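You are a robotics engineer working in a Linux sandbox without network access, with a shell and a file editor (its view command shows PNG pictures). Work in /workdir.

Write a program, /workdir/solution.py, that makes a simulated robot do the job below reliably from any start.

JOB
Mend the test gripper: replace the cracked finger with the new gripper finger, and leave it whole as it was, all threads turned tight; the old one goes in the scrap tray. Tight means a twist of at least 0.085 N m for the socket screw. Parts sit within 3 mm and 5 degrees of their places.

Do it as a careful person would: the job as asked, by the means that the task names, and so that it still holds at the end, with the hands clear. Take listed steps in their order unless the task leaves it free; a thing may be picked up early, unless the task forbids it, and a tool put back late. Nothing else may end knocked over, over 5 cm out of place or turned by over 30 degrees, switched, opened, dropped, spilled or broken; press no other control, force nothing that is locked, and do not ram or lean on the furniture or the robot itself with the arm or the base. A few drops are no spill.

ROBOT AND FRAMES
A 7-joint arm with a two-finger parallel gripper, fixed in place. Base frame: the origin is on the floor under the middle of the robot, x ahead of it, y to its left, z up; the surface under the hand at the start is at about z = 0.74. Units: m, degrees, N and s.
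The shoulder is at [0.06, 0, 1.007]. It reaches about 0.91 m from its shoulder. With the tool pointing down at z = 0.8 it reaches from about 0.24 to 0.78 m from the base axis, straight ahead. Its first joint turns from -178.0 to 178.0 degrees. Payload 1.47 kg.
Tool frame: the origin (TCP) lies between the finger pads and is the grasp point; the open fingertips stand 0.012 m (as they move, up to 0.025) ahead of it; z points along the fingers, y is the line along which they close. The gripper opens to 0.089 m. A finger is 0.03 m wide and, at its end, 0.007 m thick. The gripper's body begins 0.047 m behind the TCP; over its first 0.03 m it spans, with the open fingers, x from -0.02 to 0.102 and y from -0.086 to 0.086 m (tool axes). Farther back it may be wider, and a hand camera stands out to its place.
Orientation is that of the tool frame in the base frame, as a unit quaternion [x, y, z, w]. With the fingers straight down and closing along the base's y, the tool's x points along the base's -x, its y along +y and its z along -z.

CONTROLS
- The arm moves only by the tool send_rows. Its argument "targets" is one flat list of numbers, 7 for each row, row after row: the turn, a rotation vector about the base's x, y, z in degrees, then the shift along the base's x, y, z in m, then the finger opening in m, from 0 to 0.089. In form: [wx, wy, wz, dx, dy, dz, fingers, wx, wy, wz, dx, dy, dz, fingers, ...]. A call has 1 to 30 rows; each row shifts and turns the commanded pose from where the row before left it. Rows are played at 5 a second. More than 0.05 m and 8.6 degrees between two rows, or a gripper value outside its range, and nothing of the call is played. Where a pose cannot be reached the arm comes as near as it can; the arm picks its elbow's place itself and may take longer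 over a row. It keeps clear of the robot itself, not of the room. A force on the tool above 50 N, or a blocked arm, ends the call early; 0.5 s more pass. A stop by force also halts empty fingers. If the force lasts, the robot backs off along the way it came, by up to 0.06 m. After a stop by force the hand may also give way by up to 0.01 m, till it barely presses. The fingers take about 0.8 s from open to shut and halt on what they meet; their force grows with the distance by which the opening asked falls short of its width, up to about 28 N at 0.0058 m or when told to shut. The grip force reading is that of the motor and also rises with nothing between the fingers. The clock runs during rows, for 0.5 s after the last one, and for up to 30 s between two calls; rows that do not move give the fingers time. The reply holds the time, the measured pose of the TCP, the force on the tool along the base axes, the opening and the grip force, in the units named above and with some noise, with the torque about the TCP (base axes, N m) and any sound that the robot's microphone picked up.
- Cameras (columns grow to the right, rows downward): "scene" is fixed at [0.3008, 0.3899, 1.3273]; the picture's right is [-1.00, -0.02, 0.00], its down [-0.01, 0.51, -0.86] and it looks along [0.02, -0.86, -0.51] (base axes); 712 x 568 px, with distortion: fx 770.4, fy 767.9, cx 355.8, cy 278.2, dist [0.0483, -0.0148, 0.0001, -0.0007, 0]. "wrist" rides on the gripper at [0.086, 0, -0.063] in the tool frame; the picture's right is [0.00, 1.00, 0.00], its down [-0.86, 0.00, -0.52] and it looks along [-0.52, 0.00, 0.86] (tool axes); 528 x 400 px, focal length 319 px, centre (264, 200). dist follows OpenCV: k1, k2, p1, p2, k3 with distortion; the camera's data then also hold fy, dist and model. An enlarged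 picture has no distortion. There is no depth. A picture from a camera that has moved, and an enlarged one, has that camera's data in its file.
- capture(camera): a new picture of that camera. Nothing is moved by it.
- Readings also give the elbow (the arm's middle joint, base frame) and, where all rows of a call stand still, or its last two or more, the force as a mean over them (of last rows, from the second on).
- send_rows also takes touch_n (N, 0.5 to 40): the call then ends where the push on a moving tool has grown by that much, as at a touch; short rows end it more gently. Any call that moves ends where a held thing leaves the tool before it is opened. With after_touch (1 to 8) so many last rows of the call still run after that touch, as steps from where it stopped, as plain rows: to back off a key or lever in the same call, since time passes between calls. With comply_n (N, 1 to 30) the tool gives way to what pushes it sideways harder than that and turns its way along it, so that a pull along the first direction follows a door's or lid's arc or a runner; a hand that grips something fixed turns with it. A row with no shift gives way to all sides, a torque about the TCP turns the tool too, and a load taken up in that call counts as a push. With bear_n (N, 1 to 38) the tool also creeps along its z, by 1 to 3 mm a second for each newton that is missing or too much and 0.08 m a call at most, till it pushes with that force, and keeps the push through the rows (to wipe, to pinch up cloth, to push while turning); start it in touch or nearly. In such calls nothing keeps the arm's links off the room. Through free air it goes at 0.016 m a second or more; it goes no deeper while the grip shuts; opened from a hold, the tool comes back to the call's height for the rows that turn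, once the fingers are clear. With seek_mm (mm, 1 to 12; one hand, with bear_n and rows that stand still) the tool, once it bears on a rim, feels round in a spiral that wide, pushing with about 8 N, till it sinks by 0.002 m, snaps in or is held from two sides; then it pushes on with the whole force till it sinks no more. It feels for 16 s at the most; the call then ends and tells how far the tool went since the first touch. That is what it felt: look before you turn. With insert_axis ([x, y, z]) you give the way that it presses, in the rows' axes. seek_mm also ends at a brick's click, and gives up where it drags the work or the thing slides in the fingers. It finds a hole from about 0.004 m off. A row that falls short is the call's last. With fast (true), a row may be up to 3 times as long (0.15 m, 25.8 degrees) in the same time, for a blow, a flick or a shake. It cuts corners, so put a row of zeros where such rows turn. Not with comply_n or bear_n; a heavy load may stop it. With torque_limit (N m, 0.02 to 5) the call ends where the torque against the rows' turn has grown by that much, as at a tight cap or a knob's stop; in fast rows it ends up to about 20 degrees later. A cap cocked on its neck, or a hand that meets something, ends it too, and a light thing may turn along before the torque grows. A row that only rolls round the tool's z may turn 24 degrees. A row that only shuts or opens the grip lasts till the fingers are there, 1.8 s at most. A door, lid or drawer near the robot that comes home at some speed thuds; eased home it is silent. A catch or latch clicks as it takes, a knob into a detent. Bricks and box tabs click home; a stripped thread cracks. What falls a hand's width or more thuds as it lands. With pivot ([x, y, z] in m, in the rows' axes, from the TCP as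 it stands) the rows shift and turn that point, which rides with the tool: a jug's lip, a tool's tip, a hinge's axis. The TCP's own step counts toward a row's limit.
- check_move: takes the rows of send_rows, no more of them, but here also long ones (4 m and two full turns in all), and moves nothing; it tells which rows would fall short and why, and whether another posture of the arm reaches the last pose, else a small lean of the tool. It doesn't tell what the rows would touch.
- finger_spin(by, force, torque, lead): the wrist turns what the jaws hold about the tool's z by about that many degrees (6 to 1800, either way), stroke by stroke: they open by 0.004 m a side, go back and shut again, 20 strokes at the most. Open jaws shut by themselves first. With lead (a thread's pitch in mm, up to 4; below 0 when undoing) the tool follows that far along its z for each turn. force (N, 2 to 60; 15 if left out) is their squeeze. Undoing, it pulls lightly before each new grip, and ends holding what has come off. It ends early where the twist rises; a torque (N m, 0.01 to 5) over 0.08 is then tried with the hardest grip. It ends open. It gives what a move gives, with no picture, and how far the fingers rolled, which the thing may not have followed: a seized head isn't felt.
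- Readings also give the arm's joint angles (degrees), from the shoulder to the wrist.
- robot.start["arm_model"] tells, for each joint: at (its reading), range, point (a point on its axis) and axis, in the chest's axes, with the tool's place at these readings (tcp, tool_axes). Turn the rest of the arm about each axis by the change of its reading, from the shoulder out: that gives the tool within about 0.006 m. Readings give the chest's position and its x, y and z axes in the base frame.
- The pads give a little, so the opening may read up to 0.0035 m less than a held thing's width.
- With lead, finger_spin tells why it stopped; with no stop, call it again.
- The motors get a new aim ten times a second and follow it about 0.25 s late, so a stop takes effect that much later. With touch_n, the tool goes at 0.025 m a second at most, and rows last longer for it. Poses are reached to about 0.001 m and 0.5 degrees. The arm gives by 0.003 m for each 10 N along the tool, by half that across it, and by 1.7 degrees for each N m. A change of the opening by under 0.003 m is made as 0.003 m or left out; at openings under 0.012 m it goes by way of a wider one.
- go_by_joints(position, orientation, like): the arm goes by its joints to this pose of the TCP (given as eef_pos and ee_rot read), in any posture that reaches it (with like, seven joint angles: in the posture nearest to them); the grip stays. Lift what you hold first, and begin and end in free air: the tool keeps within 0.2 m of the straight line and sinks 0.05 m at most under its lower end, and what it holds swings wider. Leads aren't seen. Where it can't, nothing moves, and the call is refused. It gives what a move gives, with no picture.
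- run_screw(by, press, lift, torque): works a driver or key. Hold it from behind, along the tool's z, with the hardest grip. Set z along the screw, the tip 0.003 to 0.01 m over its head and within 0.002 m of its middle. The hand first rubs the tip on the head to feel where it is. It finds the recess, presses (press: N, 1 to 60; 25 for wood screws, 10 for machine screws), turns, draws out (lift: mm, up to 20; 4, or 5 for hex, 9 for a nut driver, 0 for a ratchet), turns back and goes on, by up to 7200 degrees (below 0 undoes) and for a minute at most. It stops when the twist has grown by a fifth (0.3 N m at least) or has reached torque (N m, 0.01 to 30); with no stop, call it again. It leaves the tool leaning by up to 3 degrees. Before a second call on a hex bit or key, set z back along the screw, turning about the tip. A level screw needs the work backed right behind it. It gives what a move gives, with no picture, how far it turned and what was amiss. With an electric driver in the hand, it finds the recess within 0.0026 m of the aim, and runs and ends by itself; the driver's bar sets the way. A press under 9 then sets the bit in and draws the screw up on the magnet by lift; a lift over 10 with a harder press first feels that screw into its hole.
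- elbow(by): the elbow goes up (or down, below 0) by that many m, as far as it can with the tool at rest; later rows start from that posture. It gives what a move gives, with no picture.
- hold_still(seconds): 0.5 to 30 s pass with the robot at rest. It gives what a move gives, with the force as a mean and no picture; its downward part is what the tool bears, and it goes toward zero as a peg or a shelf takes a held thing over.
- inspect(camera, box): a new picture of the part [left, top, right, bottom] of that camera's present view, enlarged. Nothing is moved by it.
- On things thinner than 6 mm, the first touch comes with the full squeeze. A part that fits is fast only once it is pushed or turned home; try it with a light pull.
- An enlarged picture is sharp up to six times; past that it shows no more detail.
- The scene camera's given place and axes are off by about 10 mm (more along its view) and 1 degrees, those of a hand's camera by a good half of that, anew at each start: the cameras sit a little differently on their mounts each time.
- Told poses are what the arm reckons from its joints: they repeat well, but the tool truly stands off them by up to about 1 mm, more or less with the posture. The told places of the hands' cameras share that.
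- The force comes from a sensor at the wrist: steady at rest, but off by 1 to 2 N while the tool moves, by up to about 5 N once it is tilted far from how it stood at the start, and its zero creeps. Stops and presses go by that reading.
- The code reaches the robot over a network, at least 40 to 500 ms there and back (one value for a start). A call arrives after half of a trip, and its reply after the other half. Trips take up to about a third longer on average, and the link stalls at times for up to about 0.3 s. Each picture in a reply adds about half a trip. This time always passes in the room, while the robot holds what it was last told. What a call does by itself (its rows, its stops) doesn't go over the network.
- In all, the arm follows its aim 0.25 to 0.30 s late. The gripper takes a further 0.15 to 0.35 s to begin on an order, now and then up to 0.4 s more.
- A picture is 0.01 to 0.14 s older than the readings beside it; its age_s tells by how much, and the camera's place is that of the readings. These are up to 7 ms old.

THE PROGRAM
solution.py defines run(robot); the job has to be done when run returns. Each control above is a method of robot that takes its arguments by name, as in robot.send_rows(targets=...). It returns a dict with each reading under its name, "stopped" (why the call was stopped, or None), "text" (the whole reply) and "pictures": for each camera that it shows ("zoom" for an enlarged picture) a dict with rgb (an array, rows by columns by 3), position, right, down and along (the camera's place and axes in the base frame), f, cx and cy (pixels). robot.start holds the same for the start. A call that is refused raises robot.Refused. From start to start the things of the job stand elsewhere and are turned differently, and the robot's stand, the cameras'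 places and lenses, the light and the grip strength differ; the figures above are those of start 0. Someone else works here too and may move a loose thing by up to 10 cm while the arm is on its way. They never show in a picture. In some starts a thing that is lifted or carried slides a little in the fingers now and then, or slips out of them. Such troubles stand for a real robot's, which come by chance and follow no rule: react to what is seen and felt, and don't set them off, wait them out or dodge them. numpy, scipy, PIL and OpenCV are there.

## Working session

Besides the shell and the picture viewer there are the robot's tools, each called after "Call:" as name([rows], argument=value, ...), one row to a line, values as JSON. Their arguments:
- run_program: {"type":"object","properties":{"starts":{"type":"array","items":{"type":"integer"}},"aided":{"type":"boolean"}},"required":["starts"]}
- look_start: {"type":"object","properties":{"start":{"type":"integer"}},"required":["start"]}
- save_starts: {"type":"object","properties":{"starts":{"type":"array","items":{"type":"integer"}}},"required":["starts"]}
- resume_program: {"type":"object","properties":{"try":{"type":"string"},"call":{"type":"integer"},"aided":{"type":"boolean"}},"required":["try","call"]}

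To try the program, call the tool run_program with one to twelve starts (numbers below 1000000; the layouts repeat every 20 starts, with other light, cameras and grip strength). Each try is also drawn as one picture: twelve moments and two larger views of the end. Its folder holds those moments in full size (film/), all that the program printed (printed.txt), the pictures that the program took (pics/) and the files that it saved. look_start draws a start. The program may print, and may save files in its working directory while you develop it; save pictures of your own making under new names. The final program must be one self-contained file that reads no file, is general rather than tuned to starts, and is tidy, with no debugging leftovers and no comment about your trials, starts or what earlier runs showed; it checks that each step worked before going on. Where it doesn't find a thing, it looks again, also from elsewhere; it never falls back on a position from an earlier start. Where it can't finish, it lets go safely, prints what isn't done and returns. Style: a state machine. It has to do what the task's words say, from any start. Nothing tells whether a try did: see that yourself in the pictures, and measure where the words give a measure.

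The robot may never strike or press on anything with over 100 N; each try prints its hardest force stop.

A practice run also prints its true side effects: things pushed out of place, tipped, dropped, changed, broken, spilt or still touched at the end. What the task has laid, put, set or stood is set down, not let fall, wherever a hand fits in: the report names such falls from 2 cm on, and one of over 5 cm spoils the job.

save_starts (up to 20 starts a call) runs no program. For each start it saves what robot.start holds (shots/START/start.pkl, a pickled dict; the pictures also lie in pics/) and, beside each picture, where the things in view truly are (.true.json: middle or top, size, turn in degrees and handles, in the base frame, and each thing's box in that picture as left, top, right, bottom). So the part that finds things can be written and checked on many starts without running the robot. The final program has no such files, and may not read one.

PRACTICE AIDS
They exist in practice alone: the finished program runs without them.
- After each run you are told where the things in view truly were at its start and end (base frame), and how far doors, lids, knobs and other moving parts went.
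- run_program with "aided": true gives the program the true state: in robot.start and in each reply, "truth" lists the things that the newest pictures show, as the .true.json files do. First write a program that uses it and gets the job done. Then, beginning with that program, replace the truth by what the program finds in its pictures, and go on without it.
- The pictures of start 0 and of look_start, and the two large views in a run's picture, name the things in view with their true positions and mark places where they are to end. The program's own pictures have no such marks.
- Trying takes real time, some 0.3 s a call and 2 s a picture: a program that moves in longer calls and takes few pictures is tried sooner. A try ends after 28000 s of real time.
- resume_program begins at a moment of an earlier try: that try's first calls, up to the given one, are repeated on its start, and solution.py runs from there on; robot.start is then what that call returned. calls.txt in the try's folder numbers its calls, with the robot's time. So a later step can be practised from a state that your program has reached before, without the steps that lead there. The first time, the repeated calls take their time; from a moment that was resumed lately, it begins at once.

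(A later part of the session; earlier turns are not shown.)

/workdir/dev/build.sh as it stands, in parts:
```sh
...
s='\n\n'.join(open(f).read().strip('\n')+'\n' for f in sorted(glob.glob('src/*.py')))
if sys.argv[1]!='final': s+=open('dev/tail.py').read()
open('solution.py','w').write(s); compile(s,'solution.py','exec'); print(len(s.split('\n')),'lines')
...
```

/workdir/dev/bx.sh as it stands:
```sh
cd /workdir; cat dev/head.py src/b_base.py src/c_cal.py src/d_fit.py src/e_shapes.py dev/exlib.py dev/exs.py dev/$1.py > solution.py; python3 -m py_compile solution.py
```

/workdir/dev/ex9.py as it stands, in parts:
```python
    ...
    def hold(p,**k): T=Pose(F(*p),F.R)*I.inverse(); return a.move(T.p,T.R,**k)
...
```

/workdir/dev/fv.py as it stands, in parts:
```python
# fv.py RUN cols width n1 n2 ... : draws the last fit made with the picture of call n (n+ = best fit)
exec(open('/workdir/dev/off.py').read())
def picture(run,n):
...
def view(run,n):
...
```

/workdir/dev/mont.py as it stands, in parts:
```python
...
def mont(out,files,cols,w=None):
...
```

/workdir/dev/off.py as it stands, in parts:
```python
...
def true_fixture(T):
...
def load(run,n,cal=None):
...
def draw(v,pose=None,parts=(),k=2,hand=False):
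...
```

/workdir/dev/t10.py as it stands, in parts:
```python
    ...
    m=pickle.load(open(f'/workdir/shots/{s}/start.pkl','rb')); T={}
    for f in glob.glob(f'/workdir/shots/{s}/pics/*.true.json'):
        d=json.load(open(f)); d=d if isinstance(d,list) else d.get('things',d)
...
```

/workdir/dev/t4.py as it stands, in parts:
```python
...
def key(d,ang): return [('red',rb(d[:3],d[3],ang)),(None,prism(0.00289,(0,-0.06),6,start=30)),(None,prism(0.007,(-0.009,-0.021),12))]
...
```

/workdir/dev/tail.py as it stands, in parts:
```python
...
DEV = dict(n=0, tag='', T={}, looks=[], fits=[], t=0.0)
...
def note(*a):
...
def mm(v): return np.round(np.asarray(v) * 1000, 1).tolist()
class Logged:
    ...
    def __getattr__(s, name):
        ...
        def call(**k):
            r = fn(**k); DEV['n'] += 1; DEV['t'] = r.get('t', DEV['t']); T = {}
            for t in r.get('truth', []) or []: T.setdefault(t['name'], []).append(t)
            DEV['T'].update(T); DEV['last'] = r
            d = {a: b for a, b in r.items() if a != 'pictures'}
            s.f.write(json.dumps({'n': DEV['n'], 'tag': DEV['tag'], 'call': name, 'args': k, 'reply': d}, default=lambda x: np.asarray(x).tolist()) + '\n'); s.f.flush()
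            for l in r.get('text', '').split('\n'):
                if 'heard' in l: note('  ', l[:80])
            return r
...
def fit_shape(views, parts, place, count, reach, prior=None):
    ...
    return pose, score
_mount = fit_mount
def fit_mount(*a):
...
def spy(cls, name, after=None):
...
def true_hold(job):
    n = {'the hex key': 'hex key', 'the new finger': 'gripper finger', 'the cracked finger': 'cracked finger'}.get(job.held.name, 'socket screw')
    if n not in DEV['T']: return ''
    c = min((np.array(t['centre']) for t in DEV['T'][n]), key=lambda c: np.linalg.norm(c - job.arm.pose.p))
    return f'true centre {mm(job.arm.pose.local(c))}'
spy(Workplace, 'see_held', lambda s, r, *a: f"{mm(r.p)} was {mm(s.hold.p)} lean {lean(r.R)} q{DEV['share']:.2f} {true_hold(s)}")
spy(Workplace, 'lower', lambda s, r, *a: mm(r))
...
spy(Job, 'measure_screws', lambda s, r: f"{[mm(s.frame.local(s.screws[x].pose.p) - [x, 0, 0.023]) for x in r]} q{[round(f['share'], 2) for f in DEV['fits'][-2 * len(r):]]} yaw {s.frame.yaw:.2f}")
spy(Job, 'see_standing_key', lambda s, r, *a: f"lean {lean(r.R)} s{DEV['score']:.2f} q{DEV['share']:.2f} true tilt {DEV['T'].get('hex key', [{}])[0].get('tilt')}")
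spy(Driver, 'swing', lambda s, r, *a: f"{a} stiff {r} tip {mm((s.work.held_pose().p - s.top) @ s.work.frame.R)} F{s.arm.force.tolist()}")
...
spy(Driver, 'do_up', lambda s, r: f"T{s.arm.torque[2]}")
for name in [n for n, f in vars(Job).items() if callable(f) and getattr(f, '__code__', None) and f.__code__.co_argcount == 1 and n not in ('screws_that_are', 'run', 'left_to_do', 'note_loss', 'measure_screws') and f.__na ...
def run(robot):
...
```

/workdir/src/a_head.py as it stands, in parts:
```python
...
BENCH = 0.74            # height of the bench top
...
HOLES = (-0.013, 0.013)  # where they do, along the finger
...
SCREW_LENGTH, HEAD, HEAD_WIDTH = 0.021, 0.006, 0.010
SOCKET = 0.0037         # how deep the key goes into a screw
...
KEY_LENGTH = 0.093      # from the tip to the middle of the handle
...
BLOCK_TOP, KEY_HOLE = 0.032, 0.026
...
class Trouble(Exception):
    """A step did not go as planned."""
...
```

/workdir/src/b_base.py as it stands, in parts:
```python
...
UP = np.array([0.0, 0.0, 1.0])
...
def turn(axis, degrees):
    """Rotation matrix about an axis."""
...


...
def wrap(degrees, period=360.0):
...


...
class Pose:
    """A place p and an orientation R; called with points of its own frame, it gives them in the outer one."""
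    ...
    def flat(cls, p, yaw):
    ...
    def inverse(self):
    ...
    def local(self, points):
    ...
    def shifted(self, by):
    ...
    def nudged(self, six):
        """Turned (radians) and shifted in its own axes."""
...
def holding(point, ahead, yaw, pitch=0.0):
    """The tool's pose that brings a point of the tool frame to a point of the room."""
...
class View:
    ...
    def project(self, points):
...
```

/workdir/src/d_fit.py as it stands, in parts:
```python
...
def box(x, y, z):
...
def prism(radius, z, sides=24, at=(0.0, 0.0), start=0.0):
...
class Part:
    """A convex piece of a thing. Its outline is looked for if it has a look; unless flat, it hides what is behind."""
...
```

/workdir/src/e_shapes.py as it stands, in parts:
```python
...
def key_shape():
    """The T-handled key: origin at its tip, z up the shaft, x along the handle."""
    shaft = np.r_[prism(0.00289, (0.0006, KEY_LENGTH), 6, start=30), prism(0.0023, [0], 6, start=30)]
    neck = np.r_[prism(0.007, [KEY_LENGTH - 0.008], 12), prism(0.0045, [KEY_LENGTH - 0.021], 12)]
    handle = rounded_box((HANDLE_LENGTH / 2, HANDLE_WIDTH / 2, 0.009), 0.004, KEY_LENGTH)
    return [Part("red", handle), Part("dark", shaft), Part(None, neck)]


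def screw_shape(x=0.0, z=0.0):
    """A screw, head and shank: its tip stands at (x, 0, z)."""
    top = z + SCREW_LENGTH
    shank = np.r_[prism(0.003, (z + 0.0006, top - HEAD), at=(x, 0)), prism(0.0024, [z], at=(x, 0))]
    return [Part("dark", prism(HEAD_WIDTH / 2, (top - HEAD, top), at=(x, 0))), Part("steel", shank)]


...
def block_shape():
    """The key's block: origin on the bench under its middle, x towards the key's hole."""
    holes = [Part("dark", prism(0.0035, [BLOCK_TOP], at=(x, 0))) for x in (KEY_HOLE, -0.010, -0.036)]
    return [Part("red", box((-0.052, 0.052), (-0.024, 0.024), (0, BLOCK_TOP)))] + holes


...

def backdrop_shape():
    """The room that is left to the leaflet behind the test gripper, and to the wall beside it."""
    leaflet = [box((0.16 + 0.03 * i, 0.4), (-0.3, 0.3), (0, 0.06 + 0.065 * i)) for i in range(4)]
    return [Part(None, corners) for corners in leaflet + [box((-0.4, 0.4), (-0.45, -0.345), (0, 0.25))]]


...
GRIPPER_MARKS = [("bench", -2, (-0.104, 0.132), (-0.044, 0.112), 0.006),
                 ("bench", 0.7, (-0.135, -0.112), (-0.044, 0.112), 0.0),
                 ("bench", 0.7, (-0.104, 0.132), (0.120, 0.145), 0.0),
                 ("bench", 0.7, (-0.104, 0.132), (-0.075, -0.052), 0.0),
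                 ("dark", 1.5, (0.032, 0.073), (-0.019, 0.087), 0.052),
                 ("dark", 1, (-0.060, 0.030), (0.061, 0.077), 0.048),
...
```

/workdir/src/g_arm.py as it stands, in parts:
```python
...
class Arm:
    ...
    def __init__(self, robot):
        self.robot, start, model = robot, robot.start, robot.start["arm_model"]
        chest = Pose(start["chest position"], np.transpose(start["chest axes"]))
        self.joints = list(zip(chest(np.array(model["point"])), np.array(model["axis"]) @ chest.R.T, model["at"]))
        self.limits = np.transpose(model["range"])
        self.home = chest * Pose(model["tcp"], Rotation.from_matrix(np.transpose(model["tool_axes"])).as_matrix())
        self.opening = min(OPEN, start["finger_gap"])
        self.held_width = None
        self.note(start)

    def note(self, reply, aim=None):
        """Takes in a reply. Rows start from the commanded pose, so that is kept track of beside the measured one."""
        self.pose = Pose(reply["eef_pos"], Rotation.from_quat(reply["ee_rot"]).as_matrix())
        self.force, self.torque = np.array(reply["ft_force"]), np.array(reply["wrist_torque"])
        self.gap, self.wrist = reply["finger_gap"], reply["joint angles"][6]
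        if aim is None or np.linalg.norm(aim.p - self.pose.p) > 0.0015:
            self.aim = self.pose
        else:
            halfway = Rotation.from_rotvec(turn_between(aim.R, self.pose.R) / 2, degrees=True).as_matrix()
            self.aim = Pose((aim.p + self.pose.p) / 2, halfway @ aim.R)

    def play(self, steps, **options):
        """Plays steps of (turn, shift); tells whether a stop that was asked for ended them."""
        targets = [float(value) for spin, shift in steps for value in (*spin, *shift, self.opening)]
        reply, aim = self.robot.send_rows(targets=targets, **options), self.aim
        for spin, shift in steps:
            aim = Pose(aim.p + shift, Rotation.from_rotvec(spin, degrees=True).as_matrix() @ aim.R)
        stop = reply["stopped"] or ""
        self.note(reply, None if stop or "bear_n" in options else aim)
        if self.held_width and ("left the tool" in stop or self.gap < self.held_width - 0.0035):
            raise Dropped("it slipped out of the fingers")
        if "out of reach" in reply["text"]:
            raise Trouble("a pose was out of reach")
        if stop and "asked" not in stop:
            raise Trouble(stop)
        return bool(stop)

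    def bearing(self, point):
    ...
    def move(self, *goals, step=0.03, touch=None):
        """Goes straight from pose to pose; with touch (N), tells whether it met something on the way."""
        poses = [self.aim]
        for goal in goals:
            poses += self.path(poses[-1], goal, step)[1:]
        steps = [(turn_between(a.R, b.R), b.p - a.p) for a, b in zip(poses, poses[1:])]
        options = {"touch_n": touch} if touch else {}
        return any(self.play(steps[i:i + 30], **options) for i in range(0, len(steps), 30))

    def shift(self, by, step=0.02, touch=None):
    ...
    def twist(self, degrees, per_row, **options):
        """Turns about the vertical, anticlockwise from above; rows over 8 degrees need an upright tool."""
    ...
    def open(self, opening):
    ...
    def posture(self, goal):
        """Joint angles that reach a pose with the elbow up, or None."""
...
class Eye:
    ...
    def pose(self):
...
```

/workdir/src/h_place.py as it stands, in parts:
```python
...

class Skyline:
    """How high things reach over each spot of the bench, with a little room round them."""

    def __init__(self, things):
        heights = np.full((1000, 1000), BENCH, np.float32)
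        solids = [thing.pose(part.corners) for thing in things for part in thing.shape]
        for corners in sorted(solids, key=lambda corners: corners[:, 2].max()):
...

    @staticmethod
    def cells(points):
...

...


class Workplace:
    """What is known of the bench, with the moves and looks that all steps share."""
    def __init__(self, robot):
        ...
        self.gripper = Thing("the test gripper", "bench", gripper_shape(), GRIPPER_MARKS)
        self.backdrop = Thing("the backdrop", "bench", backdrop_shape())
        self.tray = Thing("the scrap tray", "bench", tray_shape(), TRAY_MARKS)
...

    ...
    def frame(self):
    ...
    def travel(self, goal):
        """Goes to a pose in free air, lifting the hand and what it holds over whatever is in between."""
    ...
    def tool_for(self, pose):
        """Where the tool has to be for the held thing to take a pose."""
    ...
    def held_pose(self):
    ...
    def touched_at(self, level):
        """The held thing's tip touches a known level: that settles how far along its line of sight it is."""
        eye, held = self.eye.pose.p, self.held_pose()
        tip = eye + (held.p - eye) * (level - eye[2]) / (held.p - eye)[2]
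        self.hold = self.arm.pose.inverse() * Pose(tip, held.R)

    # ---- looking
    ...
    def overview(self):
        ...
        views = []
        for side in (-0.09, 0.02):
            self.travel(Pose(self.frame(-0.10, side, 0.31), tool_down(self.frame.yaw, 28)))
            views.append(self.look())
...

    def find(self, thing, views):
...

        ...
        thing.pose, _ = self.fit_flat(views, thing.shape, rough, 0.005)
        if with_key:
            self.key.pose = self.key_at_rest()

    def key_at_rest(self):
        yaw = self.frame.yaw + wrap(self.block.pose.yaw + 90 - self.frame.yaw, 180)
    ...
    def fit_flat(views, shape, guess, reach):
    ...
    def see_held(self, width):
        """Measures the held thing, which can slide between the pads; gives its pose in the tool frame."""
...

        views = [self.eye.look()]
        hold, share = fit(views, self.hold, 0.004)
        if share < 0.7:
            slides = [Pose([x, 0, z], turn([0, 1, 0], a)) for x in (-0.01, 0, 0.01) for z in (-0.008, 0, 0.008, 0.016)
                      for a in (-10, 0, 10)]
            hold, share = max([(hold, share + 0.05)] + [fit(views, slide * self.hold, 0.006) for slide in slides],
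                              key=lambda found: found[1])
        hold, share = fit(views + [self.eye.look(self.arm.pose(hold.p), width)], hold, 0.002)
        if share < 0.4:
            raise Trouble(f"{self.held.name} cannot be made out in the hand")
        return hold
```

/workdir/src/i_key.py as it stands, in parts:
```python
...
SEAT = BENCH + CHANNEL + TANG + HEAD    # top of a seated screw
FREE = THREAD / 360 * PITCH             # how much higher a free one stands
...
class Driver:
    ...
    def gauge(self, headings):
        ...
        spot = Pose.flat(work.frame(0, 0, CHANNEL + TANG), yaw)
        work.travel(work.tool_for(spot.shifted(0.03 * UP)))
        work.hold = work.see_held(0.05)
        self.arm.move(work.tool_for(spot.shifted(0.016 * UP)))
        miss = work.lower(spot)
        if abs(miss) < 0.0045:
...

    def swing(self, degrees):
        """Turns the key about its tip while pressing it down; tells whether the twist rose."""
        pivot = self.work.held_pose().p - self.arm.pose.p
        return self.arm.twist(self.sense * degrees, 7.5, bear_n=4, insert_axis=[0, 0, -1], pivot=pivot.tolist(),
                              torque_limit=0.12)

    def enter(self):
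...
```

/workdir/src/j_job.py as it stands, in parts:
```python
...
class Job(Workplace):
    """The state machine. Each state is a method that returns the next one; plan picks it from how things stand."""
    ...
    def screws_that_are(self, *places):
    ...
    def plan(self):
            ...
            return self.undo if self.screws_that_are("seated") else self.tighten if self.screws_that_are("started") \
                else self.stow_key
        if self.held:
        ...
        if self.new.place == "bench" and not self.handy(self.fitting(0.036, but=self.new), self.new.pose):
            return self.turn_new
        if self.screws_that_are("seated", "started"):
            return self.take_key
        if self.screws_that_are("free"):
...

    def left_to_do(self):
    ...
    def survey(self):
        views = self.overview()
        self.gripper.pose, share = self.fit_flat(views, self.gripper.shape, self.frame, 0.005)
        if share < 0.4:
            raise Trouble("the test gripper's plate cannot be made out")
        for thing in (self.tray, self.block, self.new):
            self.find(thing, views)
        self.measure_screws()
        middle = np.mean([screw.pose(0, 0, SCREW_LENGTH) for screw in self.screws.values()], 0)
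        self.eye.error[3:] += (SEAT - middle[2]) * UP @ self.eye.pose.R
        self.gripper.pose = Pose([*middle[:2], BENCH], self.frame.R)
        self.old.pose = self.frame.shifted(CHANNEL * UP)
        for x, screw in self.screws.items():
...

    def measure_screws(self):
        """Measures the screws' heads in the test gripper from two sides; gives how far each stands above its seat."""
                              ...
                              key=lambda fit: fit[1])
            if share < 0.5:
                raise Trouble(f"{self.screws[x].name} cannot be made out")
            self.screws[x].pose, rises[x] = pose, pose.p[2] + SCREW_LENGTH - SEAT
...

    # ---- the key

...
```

View /workdir/dev/m.png

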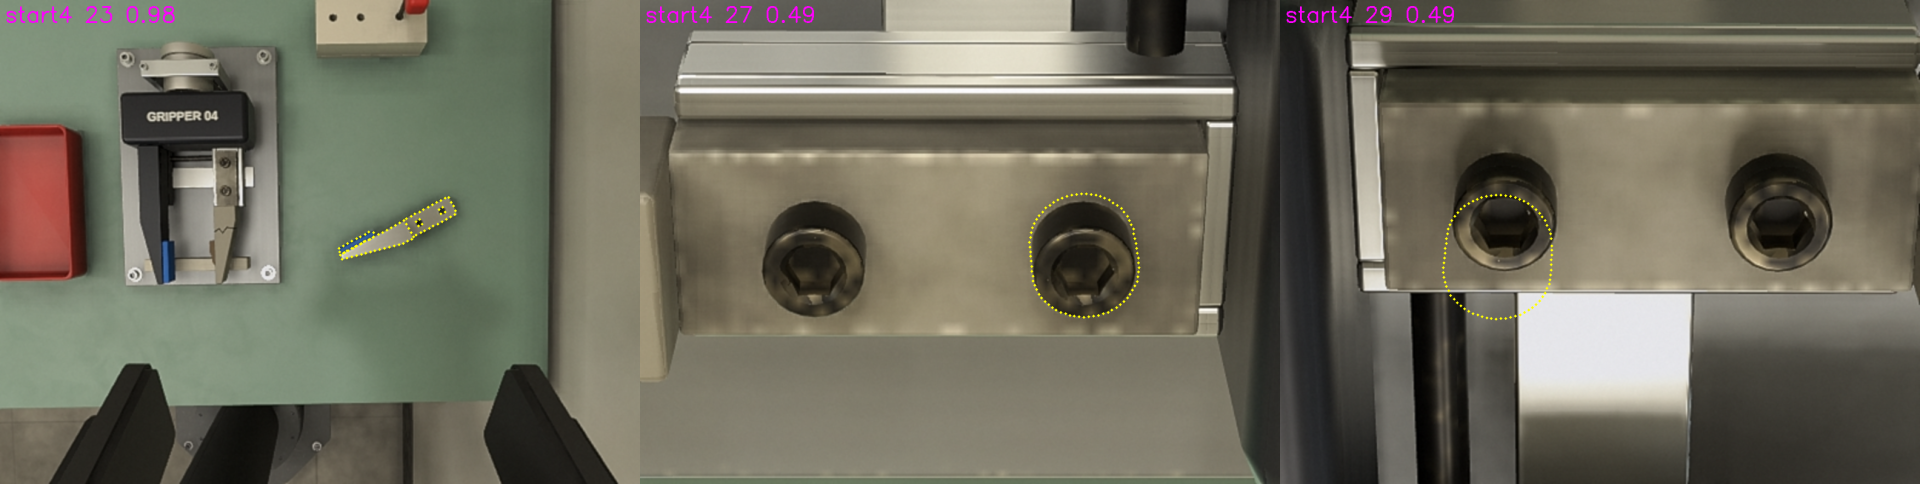

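```bash
cd /workdir; python3 - <<'E'
p='src/e_shapes.py'; s=open(p).read()
s=s.replace('''    return [Part("dark", prism(HEAD_WIDTH / 2, (top - HEAD, top), at=(x, 0))), Part("steel", shank)]''',
'''    head = np.r_[prism(HEAD_WIDTH / 2, (top - HEAD + 0.0005, top - 0.0006), at=(x, 0)),
                 prism(HEAD_WIDTH / 2 - 0.0005, (top - HEAD, top), at=(x, 0))]
    return [Part("dark", head), Part("steel", shank)]''')
s=s.replace('''    return [Part("red", box((-0.052, 0.052), (-0.024, 0.024), (0, BLOCK_TOP)))] + holes''',
'''    return holes + [Part(look, box((-0.052, 0.052), (-0.024, 0.024), z))
                    for look, z in (("red", (0, BLOCK_TOP)), ("steel", [BLOCK_TOP]))]''')
s=s.replace('''def backdrop_shape():
    """The room that is left to the leaflet behind the test gripper, and to the wall beside it."""
    leaflet = [box((0.16 + 0.03 * i, 0.4), (-0.3, 0.3), (0, 0.06 + 0.065 * i)) for i in range(4)]''',
'''def backdrop_shape(front):
    """The room that is left to the leaflet, which leans back from `front` on, and to the wall beside the bench."""
    leaflet = [box((front + 0.03 * i, 0.45), (-0.3, 0.3), (0, 0.06 + 0.065 * i)) for i in range(4)]''')
open(p,'w').write(s)

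p='src/g_arm.py'; s=open(p).read()
s=s.replace('''        """Plays steps of (turn, shift); tells whether a stop that was asked for ended them."""
''','''        """Plays steps of (turn, shift); tells whether a stop that was asked for ended them."""
        if len(steps) > 30:
            return self.play(steps[:30], **options) or self.play(steps[30:], **options)
''')
s=s.replace('''        options = {"touch_n": touch} if touch else {}
        return any(self.play(steps[i:i + 30], **options) for i in range(0, len(steps), 30))
''','''        return self.play(steps, **({"touch_n": touch} if touch else {}))
''')
open(p,'w').write(s)

p='src/h_place.py'; s=open(p).read()
s=s.replace('backdrop_shape())','backdrop_shape(0.16))')
s=s.replace('''for side in (-0.09, 0.02):
            self.travel(Pose(self.frame(-0.10, side, 0.31)''','''for side in (0.03, -0.14):
            self.travel(Pose(self.frame(-0.05, side, 0.31)''')
s=s.replace('''        if with_key:
            self.key.pose = self.key_at_rest()
''','''        if with_key:
            self.key.pose = self.key_at_rest()
            self.backdrop.shape = backdrop_shape(max(0.16, self.frame.local(thing.pose.p)[0] + 0.06))
''')
s=s.replace('''        eye, held = self.eye.pose.p, self.held_pose()
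        tip = eye + (held.p - eye) * (level - eye[2]) / (held.p - eye)[2]
        self.hold = self.arm.pose.inverse() * Pose(tip, held.R)
''','''        self.hold = self.arm.pose.inverse() * along_sight(self.eye.pose.p, self.held_pose(), level)
''')
s=s.replace('''hold, 0.002)
        if share < 0.4:
            raise Trouble(f"{self.held.name} cannot be made out in the hand")
        return hold
''','''hold, 0.004)
        if share < 0.4:
            raise Trouble(f"{self.held.name} cannot be made out in the hand")
        unmoved = along_sight(self.arm.pose.local(self.eye.pose.p), hold, self.hold.p[2])
        return unmoved if abs(hold.p[2] - self.hold.p[2]) < 0.004 else hold
''')
s=s.replace('''class Skyline:''','''def along_sight(eye, pose, z):
    """A pose moved along the line on which it is seen, to where it has a given z."""
    return Pose(eye + (pose.p - eye) * (z - eye[2]) / (pose.p - eye)[2], pose.R)


class Skyline:''')
open(p,'w').write(s)

p='src/i_key.py'; s=open(p).read()
s=s.replace('''        work.travel(work.tool_for(spot.shifted(0.03 * UP)))
        work.hold = work.see_held(0.05)
        self.arm.move(work.tool_for(spot.shifted(0.016 * UP)))
''','''        work.travel(work.tool_for(Pose(work.frame(0, -0.04, 0.065), spot.R)))
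        work.hold = work.see_held(0.05)
        work.travel(work.tool_for(spot.shifted(0.021 * UP)))
''')
s=s.replace('''        pivot = self.work.held_pose().p - self.arm.pose.p
        return self.arm.twist(self.sense * degrees, 7.5, bear_n=4, insert_axis=[0, 0, -1], pivot=pivot.tolist(),
                              torque_limit=0.12)
''','''        for done in np.arange(0, degrees, 150):
            pivot = self.work.held_pose().p - self.arm.pose.p
            if self.arm.twist(self.sense * min(150, degrees - done), 7.5, bear_n=4, insert_axis=[0, 0, -1],
                              pivot=pivot.tolist(), torque_limit=0.12):
                return True
        return False
''')
open(p,'w').write(s)

p='src/j_job.py'; s=open(p).read()
s=s.replace('''        self.gripper.pose, share = self.fit_flat(views, self.gripper.shape, self.frame, 0.005)
        if share < 0.4:
            raise Trouble("the test gripper's plate cannot be made out")
''','''        plate, share = self.fit_flat(views, self.gripper.shape, self.frame, 0.005)
        if share < 0.4:
            raise Trouble("the test gripper's plate cannot be made out")
        self.gripper.pose = Pose(self.frame.p, plate.R)
''')
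s=s.replace('''            if share < 0.5:
                raise Trouble(f"{self.screws[x].name} cannot''','''            if share < 0.6:
                raise Trouble(f"{self.screws[x].name} cannot''')
open(p,'w').write(s)
E
cat > dev/t16.py <<'E'
exec(open('/workdir/dev/fv.py').read().split("if __name__")[0])
for run,ns in (('013_start4',(27,29)),('013_start3',(27,29))):
    V=[view(run,n) for n in ns]; F=Pose(*V[0].meta['frame'])
    for x in HOLES:
        g=Pose(F(x-0.002,-0.001,0.023),F.R); P,q=fit_shape(V,screw_shape()[:1],g.shifted,3,0.003); print(np.round(F.local(P.p)*1000,2),round(q,2))
for n in (31,37,43,49):
    v=view('013_start3',n); b=v.T['tool block'][0]; B=Pose.flat([*b['centre'][:2],BENCH],b['yaw']); P,q=Workplace.fit_flat([v],block_shape(),B.shifted([0.002,0.002,0]),0.004); print(np.round(B.local(P.p)*1000,1),q)
for n in (57,72,85,98,114):
    V=[view('013_start3',n),view('013_start3',n+1)]; T=V[0].tool; H=Pose(*V[0].meta['hold'][1:]); out=''
    for r in (0.00289,0.0028):
      sh=key_shape(); sh[1]=Part('dark',np.r_[prism(r, (0.0006, KEY_LENGTH), 6, start=30), prism(0.0023, [0], 6, start=30)]); h=H
      for vs in (V[:1],V):
        P,q=fit_shape(vs,sh,lambda x:T.nudged(x)*h,6,0.004,lambda x:np.array([0.5,0.02,0.5,0.05,5,0.05])*x); h=T.inverse()*P; out+=f" {np.round(h.p*1000,1)} q{q:.2f}"
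    print(out)
E
python3 dev/t16.py
```

```text
[-15.74  -2.09  23.2 ] 0.69
[10.67 -2.05 23.29] 0.71
[-14.09  -0.3   23.63] 0.99
[11.81 -0.24 23.64] 0.99
[ 0.5 -1.1  0. ] 0.6576576576576577
[ 0.5 -1.   0. ] 0.6972972972972973
[ 0.4 -0.9  0. ] 0.6738738738738739
[ 0.3 -1.   0. ] 0.703971119133574
 [-2.1  0.1 96.2] q0.81 [-2.   0.3 95.9] q0.91 [-1.8  0.1 95.5] q0.79 [-1.5  0.2 95.1] q0.88
 [-1.9  0.1 95.7] q0.76 [-2.   0.1 95.9] q0.85 [-1.9  0.  95.6] q0.93 [-1.5  0.1 95.4] q0.95
 [-1.7  0.  95.1] q0.92 [-1.7  0.3 95.2] q0.88 [-1.6  0.  95.1] q0.92 [-1.6  0.3 95.2] q0.86
 [-4.8  0.1 95.7] q0.83 [-2.7 -0.  96.3] q0.94 [-4.7  0.1 95.7] q0.87 [-2.1 -0.1 95.5] q0.94
 [ 0.9 -0.1 94.3] q0.85 [-0.   0.1 94.5] q0.70 [ 1.7 -0.  94.4] q0.90 [ 0.6  0.2 94.5] q0.77
```

```bash
cd /workdir; cat > dev/t17.py <<'E'
exec(open('/workdir/dev/fv.py').read().split("if __name__")[0])
ims=[]
for run,ns in (('013_start4',(27,29)),('013_start3',(27,29))):
    V=[view(run,n) for n in ns]; F=Pose(*V[0].meta['frame'])
    g=Pose(F(-0.015,-0.001,0.023),F.R); P,q=fit_shape(V,screw_shape()[:1],g.shifted,3,0.003)
    for v in V:
        im=draw(v,P,screw_shape()[:1],4); x,y=(v.project(P(0,0,0.018))*4).astype(int); ims.append(im[y-300:y+300,x-300:x+300])
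mont('/workdir/dev/m.png',ims,4,450)
E
python3 dev/t17.py
```

```text
(no output)
```

View /workdir/dev/m.png

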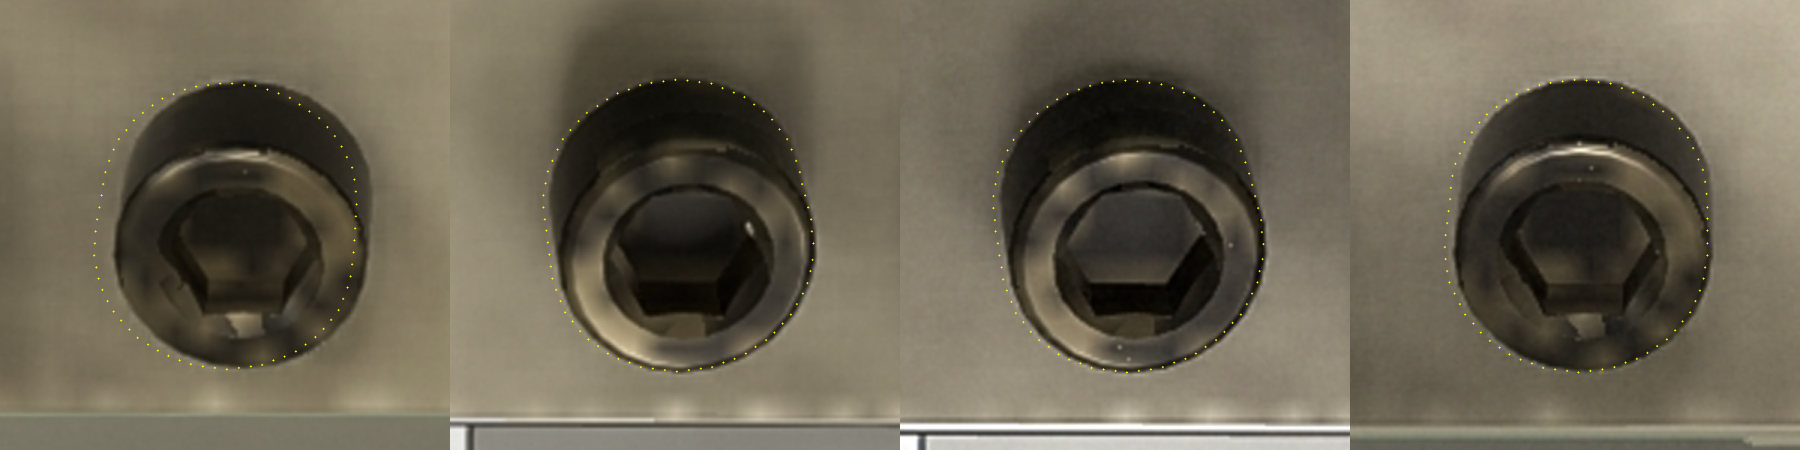

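```bash
cd /workdir; python3 - <<'E'
p='src/j_job.py'; s=open(p).read()
a=s.index("        self.measure_screws()\n        middle = np.mean"); b=s.index("        self.old.pose = self.frame.shifted")
s=s[:a]+'''        sightings = [[along_sight(eye, tip, SEAT - SCREW_LENGTH).p for eye, tip in sights]
                     for sights in self.sight_screws().values()]
        from_each_side = np.mean(sightings, 0)
        middle = from_each_side.mean(0)
        self.eye.error[3:] += (middle - from_each_side[-1]) @ self.eye.pose.R
        self.gripper.pose = Pose([*middle[:2], BENCH], self.frame.R)
'''+s[b:]
a=s.index("    def measure_screws"); b=s.index("    # ---- the key")
s=s[:a]+'''    def sight_screws(self):
        """Looks at the screws in the test gripper from two sides; gives for each its (camera, tip) from either."""
        middle = self.frame(0, 0, SEAT - BENCH)
        sights = {x: [] for x in self.screws_that_are("seated", "free", "started", "tight")}
        for side in sorted((-90, 90), key=lambda side: side * self.arm.wrist):
            self.travel(holding(middle, (0, 0, 0.13), self.frame.yaw + side))
            view = self.look(middle, 0.06)
            for x in sights:
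                guess = Pose(self.frame(x, 0, SEAT - SCREW_LENGTH - BENCH + FREE / 2), self.frame.R)
                tip, share = fit_shape([view], screw_shape()[:1], lambda d: guess.shifted([*d, 0]), 2, 0.004)
                if share < 0.5:
                    raise Trouble(f"{self.screws[x].name} cannot be made out")
                sights[x].append((view.pose.p - (SCREW_LENGTH - HEAD / 2) * UP, tip))
        return sights

    def measure_screws(self):
        """Finds where the screws in the test gripper are; gives how far each stands above its seat."""
        rises = {}
        for x, sights in self.sight_screws().items():
            seated, free = (np.array([along_sight(*sight, SEAT - SCREW_LENGTH + z).p for sight in sights]) for z in (0, FREE))
            apart, closing = np.diff(seated, axis=0)[0], np.diff(free - seated, axis=0)[0]
            share = -apart @ closing / (closing @ closing)
            self.screws[x].pose = Pose(np.mean(seated + share * (free - seated), 0), self.frame.R)
            rises[x] = share * FREE
        return rises

'''+s[b:]
open(p,'w').write(s)

p='src/h_place.py'; s=open(p).read()
s=s.replace('''        hold, share = fit(views + [self.eye.look(self.arm.pose(hold.p), width)], hold, 0.004)
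''','''        views.append(self.eye.look(self.arm.pose(hold.p), width))
        starts = [hold, self.hold] + [Pose(np.zeros(3), turn([0, 1, 0], a)) * hold for a in (-2, 2)]
        hold, share = max((fit(views, start, 0.003) for start in starts), key=lambda found: found[1])
''')
open(p,'w').write(s)
p='src/e_shapes.py'; s=open(p).read()
s=s.replace("prism(0.00289, (0.0006","prism(0.0028, (0.0006")
open(p,'w').write(s)
p='dev/tail.py'; s=open(p).read()
s=s.replace("'measure_screws') and","'measure_screws', 'sight_screws') and")
s=s.replace("""q{DEV['share']:.2f} {true_hold(s)}""","""q{max(f['share'] for f in DEV['fits'][-4:]):.2f} {true_hold(s)}""")
s=s.replace("spy(Job, 'see_standing_key'","""spy(Job, 'sight_screws', lambda s, r: f"{[[mm(s.frame.local(along_sight(*q, SEAT - SCREW_LENGTH).p) - [x, 0, 0.023])[:2] for q in r[x]] for x in r]}")
spy(Job, 'see_standing_key'""")
open(p,'w').write(s)
E
cat > dev/dry.py <<'E'
# kinematic dry run: vision and touch are stubbed; checks the flow, reach and clearances for all layouts
exec(open('/workdir/dev/off.py').read())
import traceback
def truth(s):
    T={}
    for f in glob.glob(f'/workdir/shots/{s}/pics/*.true.json'):
        for t in json.load(open(f))['things']: T.setdefault(t['name'],[]).append(t)
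    return T
KEYS={1:None,4:(0.1476,-0.1394,-89.7),6:(0.05,-0.16,-80),9:(0.1,-0.17,-90),10:(0.05,-0.16,-90),12:(0.05,-0.16,-90),16:(0.084,-0.163,-94),19:(0.1,-0.16,-90)}
class Bot:
    class Refused(Exception): pass
    def __init__(s,n):
        s.start=pickle.load(open(f'/workdir/shots/{n}/start.pkl','rb')); s.P=Pose(s.start['eef_pos'],Rotation.from_quat(s.start['ee_rot']).as_matrix()); s.gap=0.089; s.t=0; s.bad=[]; s.free=True; s.tq=0
    def reply(s,stop=None):
        q=s.job.arm.posture(s.P) if not s.free else None
        w=q[6] if q is not None else wrap(s.job.arm.bearing(s.P.p)-s.P.yaw)
        return {'eef_pos':s.P.p,'ee_rot':Rotation.from_matrix(s.P.R).as_quat(),'ft_force':[0,0,0],'wrist_torque':[0,0,s.tq],'finger_gap':s.gap,'joint angles':[0]*6+[w],'stopped':stop,'text':''}
    def go_by_joints(s,position,orientation,like): s.P=Pose(position,Rotation.from_quat(orientation).as_matrix()); s.free=False; return s.reply()
    def capture(s,camera): return {'pictures':s.start['pictures']}
    def send_rows(s,targets,pivot=None,**k):
        rows=np.reshape(targets,(-1,7)); assert 1<=len(rows)<=30; s.t+=len(rows)*0.2+1.1; j=s.job; stop=None; s.tq=0
        piv=s.P.p+pivot if pivot else None
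        for r in rows:
            roll=np.linalg.norm(np.cross(r[:3],s.P.R[:,2]))<0.1 and not r[3:6].any()
            assert np.linalg.norm(r[:3])<=(24.01 if roll else 8.6) and np.linalg.norm(r[3:6])<=0.05,r
            R=Rotation.from_rotvec(r[:3],degrees=True).as_matrix(); s.P=Pose((s.P.p if piv is None else piv+R@(s.P.p-piv))+r[3:6],R@s.P.R)
            if not s.free and not roll:
                q=j.arm.posture(s.P)
                if q is None or q[5]<5 or abs(q[6])>176: s.bad.append((s.tag,np.round(j.frame.local(s.P.p),3).tolist() if j.frame else 0,None if q is None else np.round(q[4:]).tolist()))
        s.gap=rows[-1,6] or s.width
        if 'bear_n' in k and pivot: s.P=s.P.shifted(UP*(s.drv.top[2]-SOCKET-j.held_pose().p[2]+j.arm.pose.p[2]-s.P.p[2]))
        if k.get('torque_limit')==0.12 and not pivot and s.drv.turned>1700: stop='asked'; s.tq=0.25
        if 'touch_n' in k and s.tag=='stow_key' and s.P.p[2]<j.arm.pose.p[2]-0.02: s.P=s.P.shifted(0.006*UP)
        return s.reply(stop)
def dry(n,verbose=False):
    T=truth(n); F=true_fixture(T); bot=Bot(n); j=bot.job=Job(bot); j.gripper.pose=j.backdrop.pose=F
    t=T['gripper finger'][0]; P=Pose.flat([*t['centre'][:2],BENCH],t['yaw']+90); NF=Pose(P(0.037,-0.003,0),P.R)
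    if 'hex key' in T: k=T['hex key'][0]; B=Pose.flat([*k['centre'][:2],BENCH],k['yaw']); B=Pose(B(-KEY_HOLE,0,0),B.R)
    else: B=F*Pose.flat([*KEYS[n][:2],0],KEYS[n][2])
    G=globals()
    def search(views,marks,around,*a):
        m=marks[0][0]
        if marks is GRIPPER_MARKS: return F,1
        if m=='red' and len(views)==1: return Pose.flat(around,j.key.pose.yaw),1
        return {'blue':NF,'cream':B,'red':F*Pose.flat([-0.021,0.204,0],0)}[m],1
    G['search']=search
    def fit(views,parts,place,count,*a):
        if count==2:
            g=place(np.zeros(2)); x=min(HOLES,key=lambda x:abs(F.local(g.p)[0]-x)); up=FREE*(j.screws[x].place in('free','started'))
            return along_sight(views[0].pose.p-0.018*UP,g.shifted((up-FREE/2)*UP),g.p[2]),1
        return place(np.zeros(count)),1
    G['fit_shape']=fit; G['fit_mount']=lambda v,g:(np.zeros(6),g,0)
    class V: pass
    def look(at=None,width=None): v=V(); v.hand=[]; v.pose=j.eye.pose; return v
    j.eye.look=look
    grasp=j.grasp
    def g(thing,width):
        bot.width=width; grasp(thing,width)
    j.grasp=g
    lower=j.lower
    def lo(pose,start=0.005):
        r=lower(pose,start)
        if bot.tag in('undo','tighten','fit_new'): bot.P=bot.P.shifted(-r*UP); j.arm.note(bot.reply()); return 0
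        return r
    j.lower=lo
    class D(Driver0):
        def __init__(s,*a): super().__init__(*a); bot.drv=s
    G['Driver']=D; seq=[]
    state=j.find_gripper
    try:
        while state:
            bot.tag=state.__name__; state=state()
            if bot.tag!='plan': seq.append(bot.tag)
            if bot.tag=='take_key': seq.append(f"<{np.degrees(np.arcsin(j.hold.R[0,2])):.0f},{wrap(j.arm.pose.yaw-F.yaw):.0f}>")
            if bot.tag=='turn_new': seq.append(f"<{np.round(F.local(j.new.pose.p),2)[:2]},{wrap(j.new.pose.yaw-F.yaw):.0f}>")
            if len(seq)>40: break
    except Trouble as e: seq.append(f'!! {bot.tag} {e}')
    except Exception: print(traceback.format_exc()[-600:])
    print(n,f't{bot.t:.0f}',' '.join(x for x in seq if x[0] in '<!' or x in('finish','turn_new','give_up')),j.left_to_do(),len(bot.bad),bot.bad[:3])
Driver0=Driver
for n in map(int,sys.argv[1:]) if sys.argv[1:] else range(20): dry(n)
E
time python3 dev/dry.py 3 4 5
```

```text
3 t680 <0,11> <0,11> finish [] 0 []
4 t699 <15,0> <15,0> finish [] 0 []
5 t698 turn_new <[-0.1  -0.16],30> <0,4> <-0,4> finish [] 4 [('turn_new', [-0.11, -0.162, 0.055], [-112.0, 2.0, 115.0]), ('turn_new', [-0.114, -0.166, 0.055], [14.0, -17.0, -6.0]), ('turn_new', [-0.118, -0.169, 0.056], [-16.0, -17.0, 7.0])]
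real	0m5.531s
user	0m5.607s
sys	0m0.080s
```

```bash
cd /workdir; python3 dev/dry.py | cut -c1-250
```

```text
0 t683 <0,12> <0,12> finish [] 0 []
1 t701 <10,-7> <10,-7> finish [] 0 []
2 t706 turn_new <[-0.09 -0.1 ],0> <-0,31> <-0,31> finish [] 0 []
3 t680 <0,11> <0,11> finish [] 0 []
4 t699 <15,0> <15,0> finish [] 0 []
5 t698 turn_new <[-0.1  -0.16],30> <0,4> <-0,4> finish [] 4 [('turn_new', [-0.11, -0.162, 0.055], [-112.0, 2.0, 115.0]), ('turn_new', [-0.114, -0.166, 0.055], [14.0, -17.0, -6.0]), ('turn_new', [-0.118, -0.169, 0.056], [-16.0, -17.0, 7.0])]
6 t700 turn_new <[-0.09 -0.14],0> <-0,10> <-0,10> finish [] 0 []
7 t674 <0,18> <0,18> finish [] 0 []
8 t676 <0,-10> <0,-10> finish [] 0 []
9 t708 <10,-0> <10,0> finish [] 0 []
10 t686 <-0,0> <-0,-0> finish [] 0 []
11 t682 <0,10> <0,10> finish [] 0 []
12 t704 turn_new <[-0.11 -0.11],60> <0,0> <-0,0> finish [] 0 []
13 t683 <0,5> <-0,5> finish [] 0 []
14 t671 <0,22> <-0,22> finish [] 0 []
15 t53 !! turn_new the hand cannot get there ['the cracked finger is not in the scrap tray', 'the new finger is not fitted', 'the front screw is not tight in the new finger', 'the rear screw is not tight in the new finger'] 0 []
16 t684 <0,-4> <-0,-4> finish [] 0 []
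17 t677 <0,-1> <0,-1> finish [] 0 []
18 t694 turn_new <[-0.06 -0.14],0> <0,12> <0,12> finish [] 0 []
19 t716 <10,0> <10,0> finish [] 0 []
```

```bash
cd /workdir; ls; wc -l src/*.py; cat dev/build.sh
```

```text
__pycache__
dev
pics
runs
shots
solution.py
src
start0
   39 src/a_head.py
  127 src/b_base.py
   52 src/c_cal.py
  127 src/d_fit.py
  101 src/e_shapes.py
   57 src/f_find.py
  165 src/g_arm.py
  189 src/h_place.py
  167 src/i_key.py
  408 src/j_job.py
 1432 total
#!/bin/bash
# build.sh [final]
cd /workdir
python3 - "$1" <<'P'
import glob,sys
s='\n\n'.join(open(f).read().strip('\n')+'\n' for f in sorted(glob.glob('src/*.py')))
if sys.argv[1]!='final': s+=open('dev/tail.py').read()
open('solution.py','w').write(s); compile(s,'solution.py','exec'); print(len(s.split('\n')),'lines')
P
```

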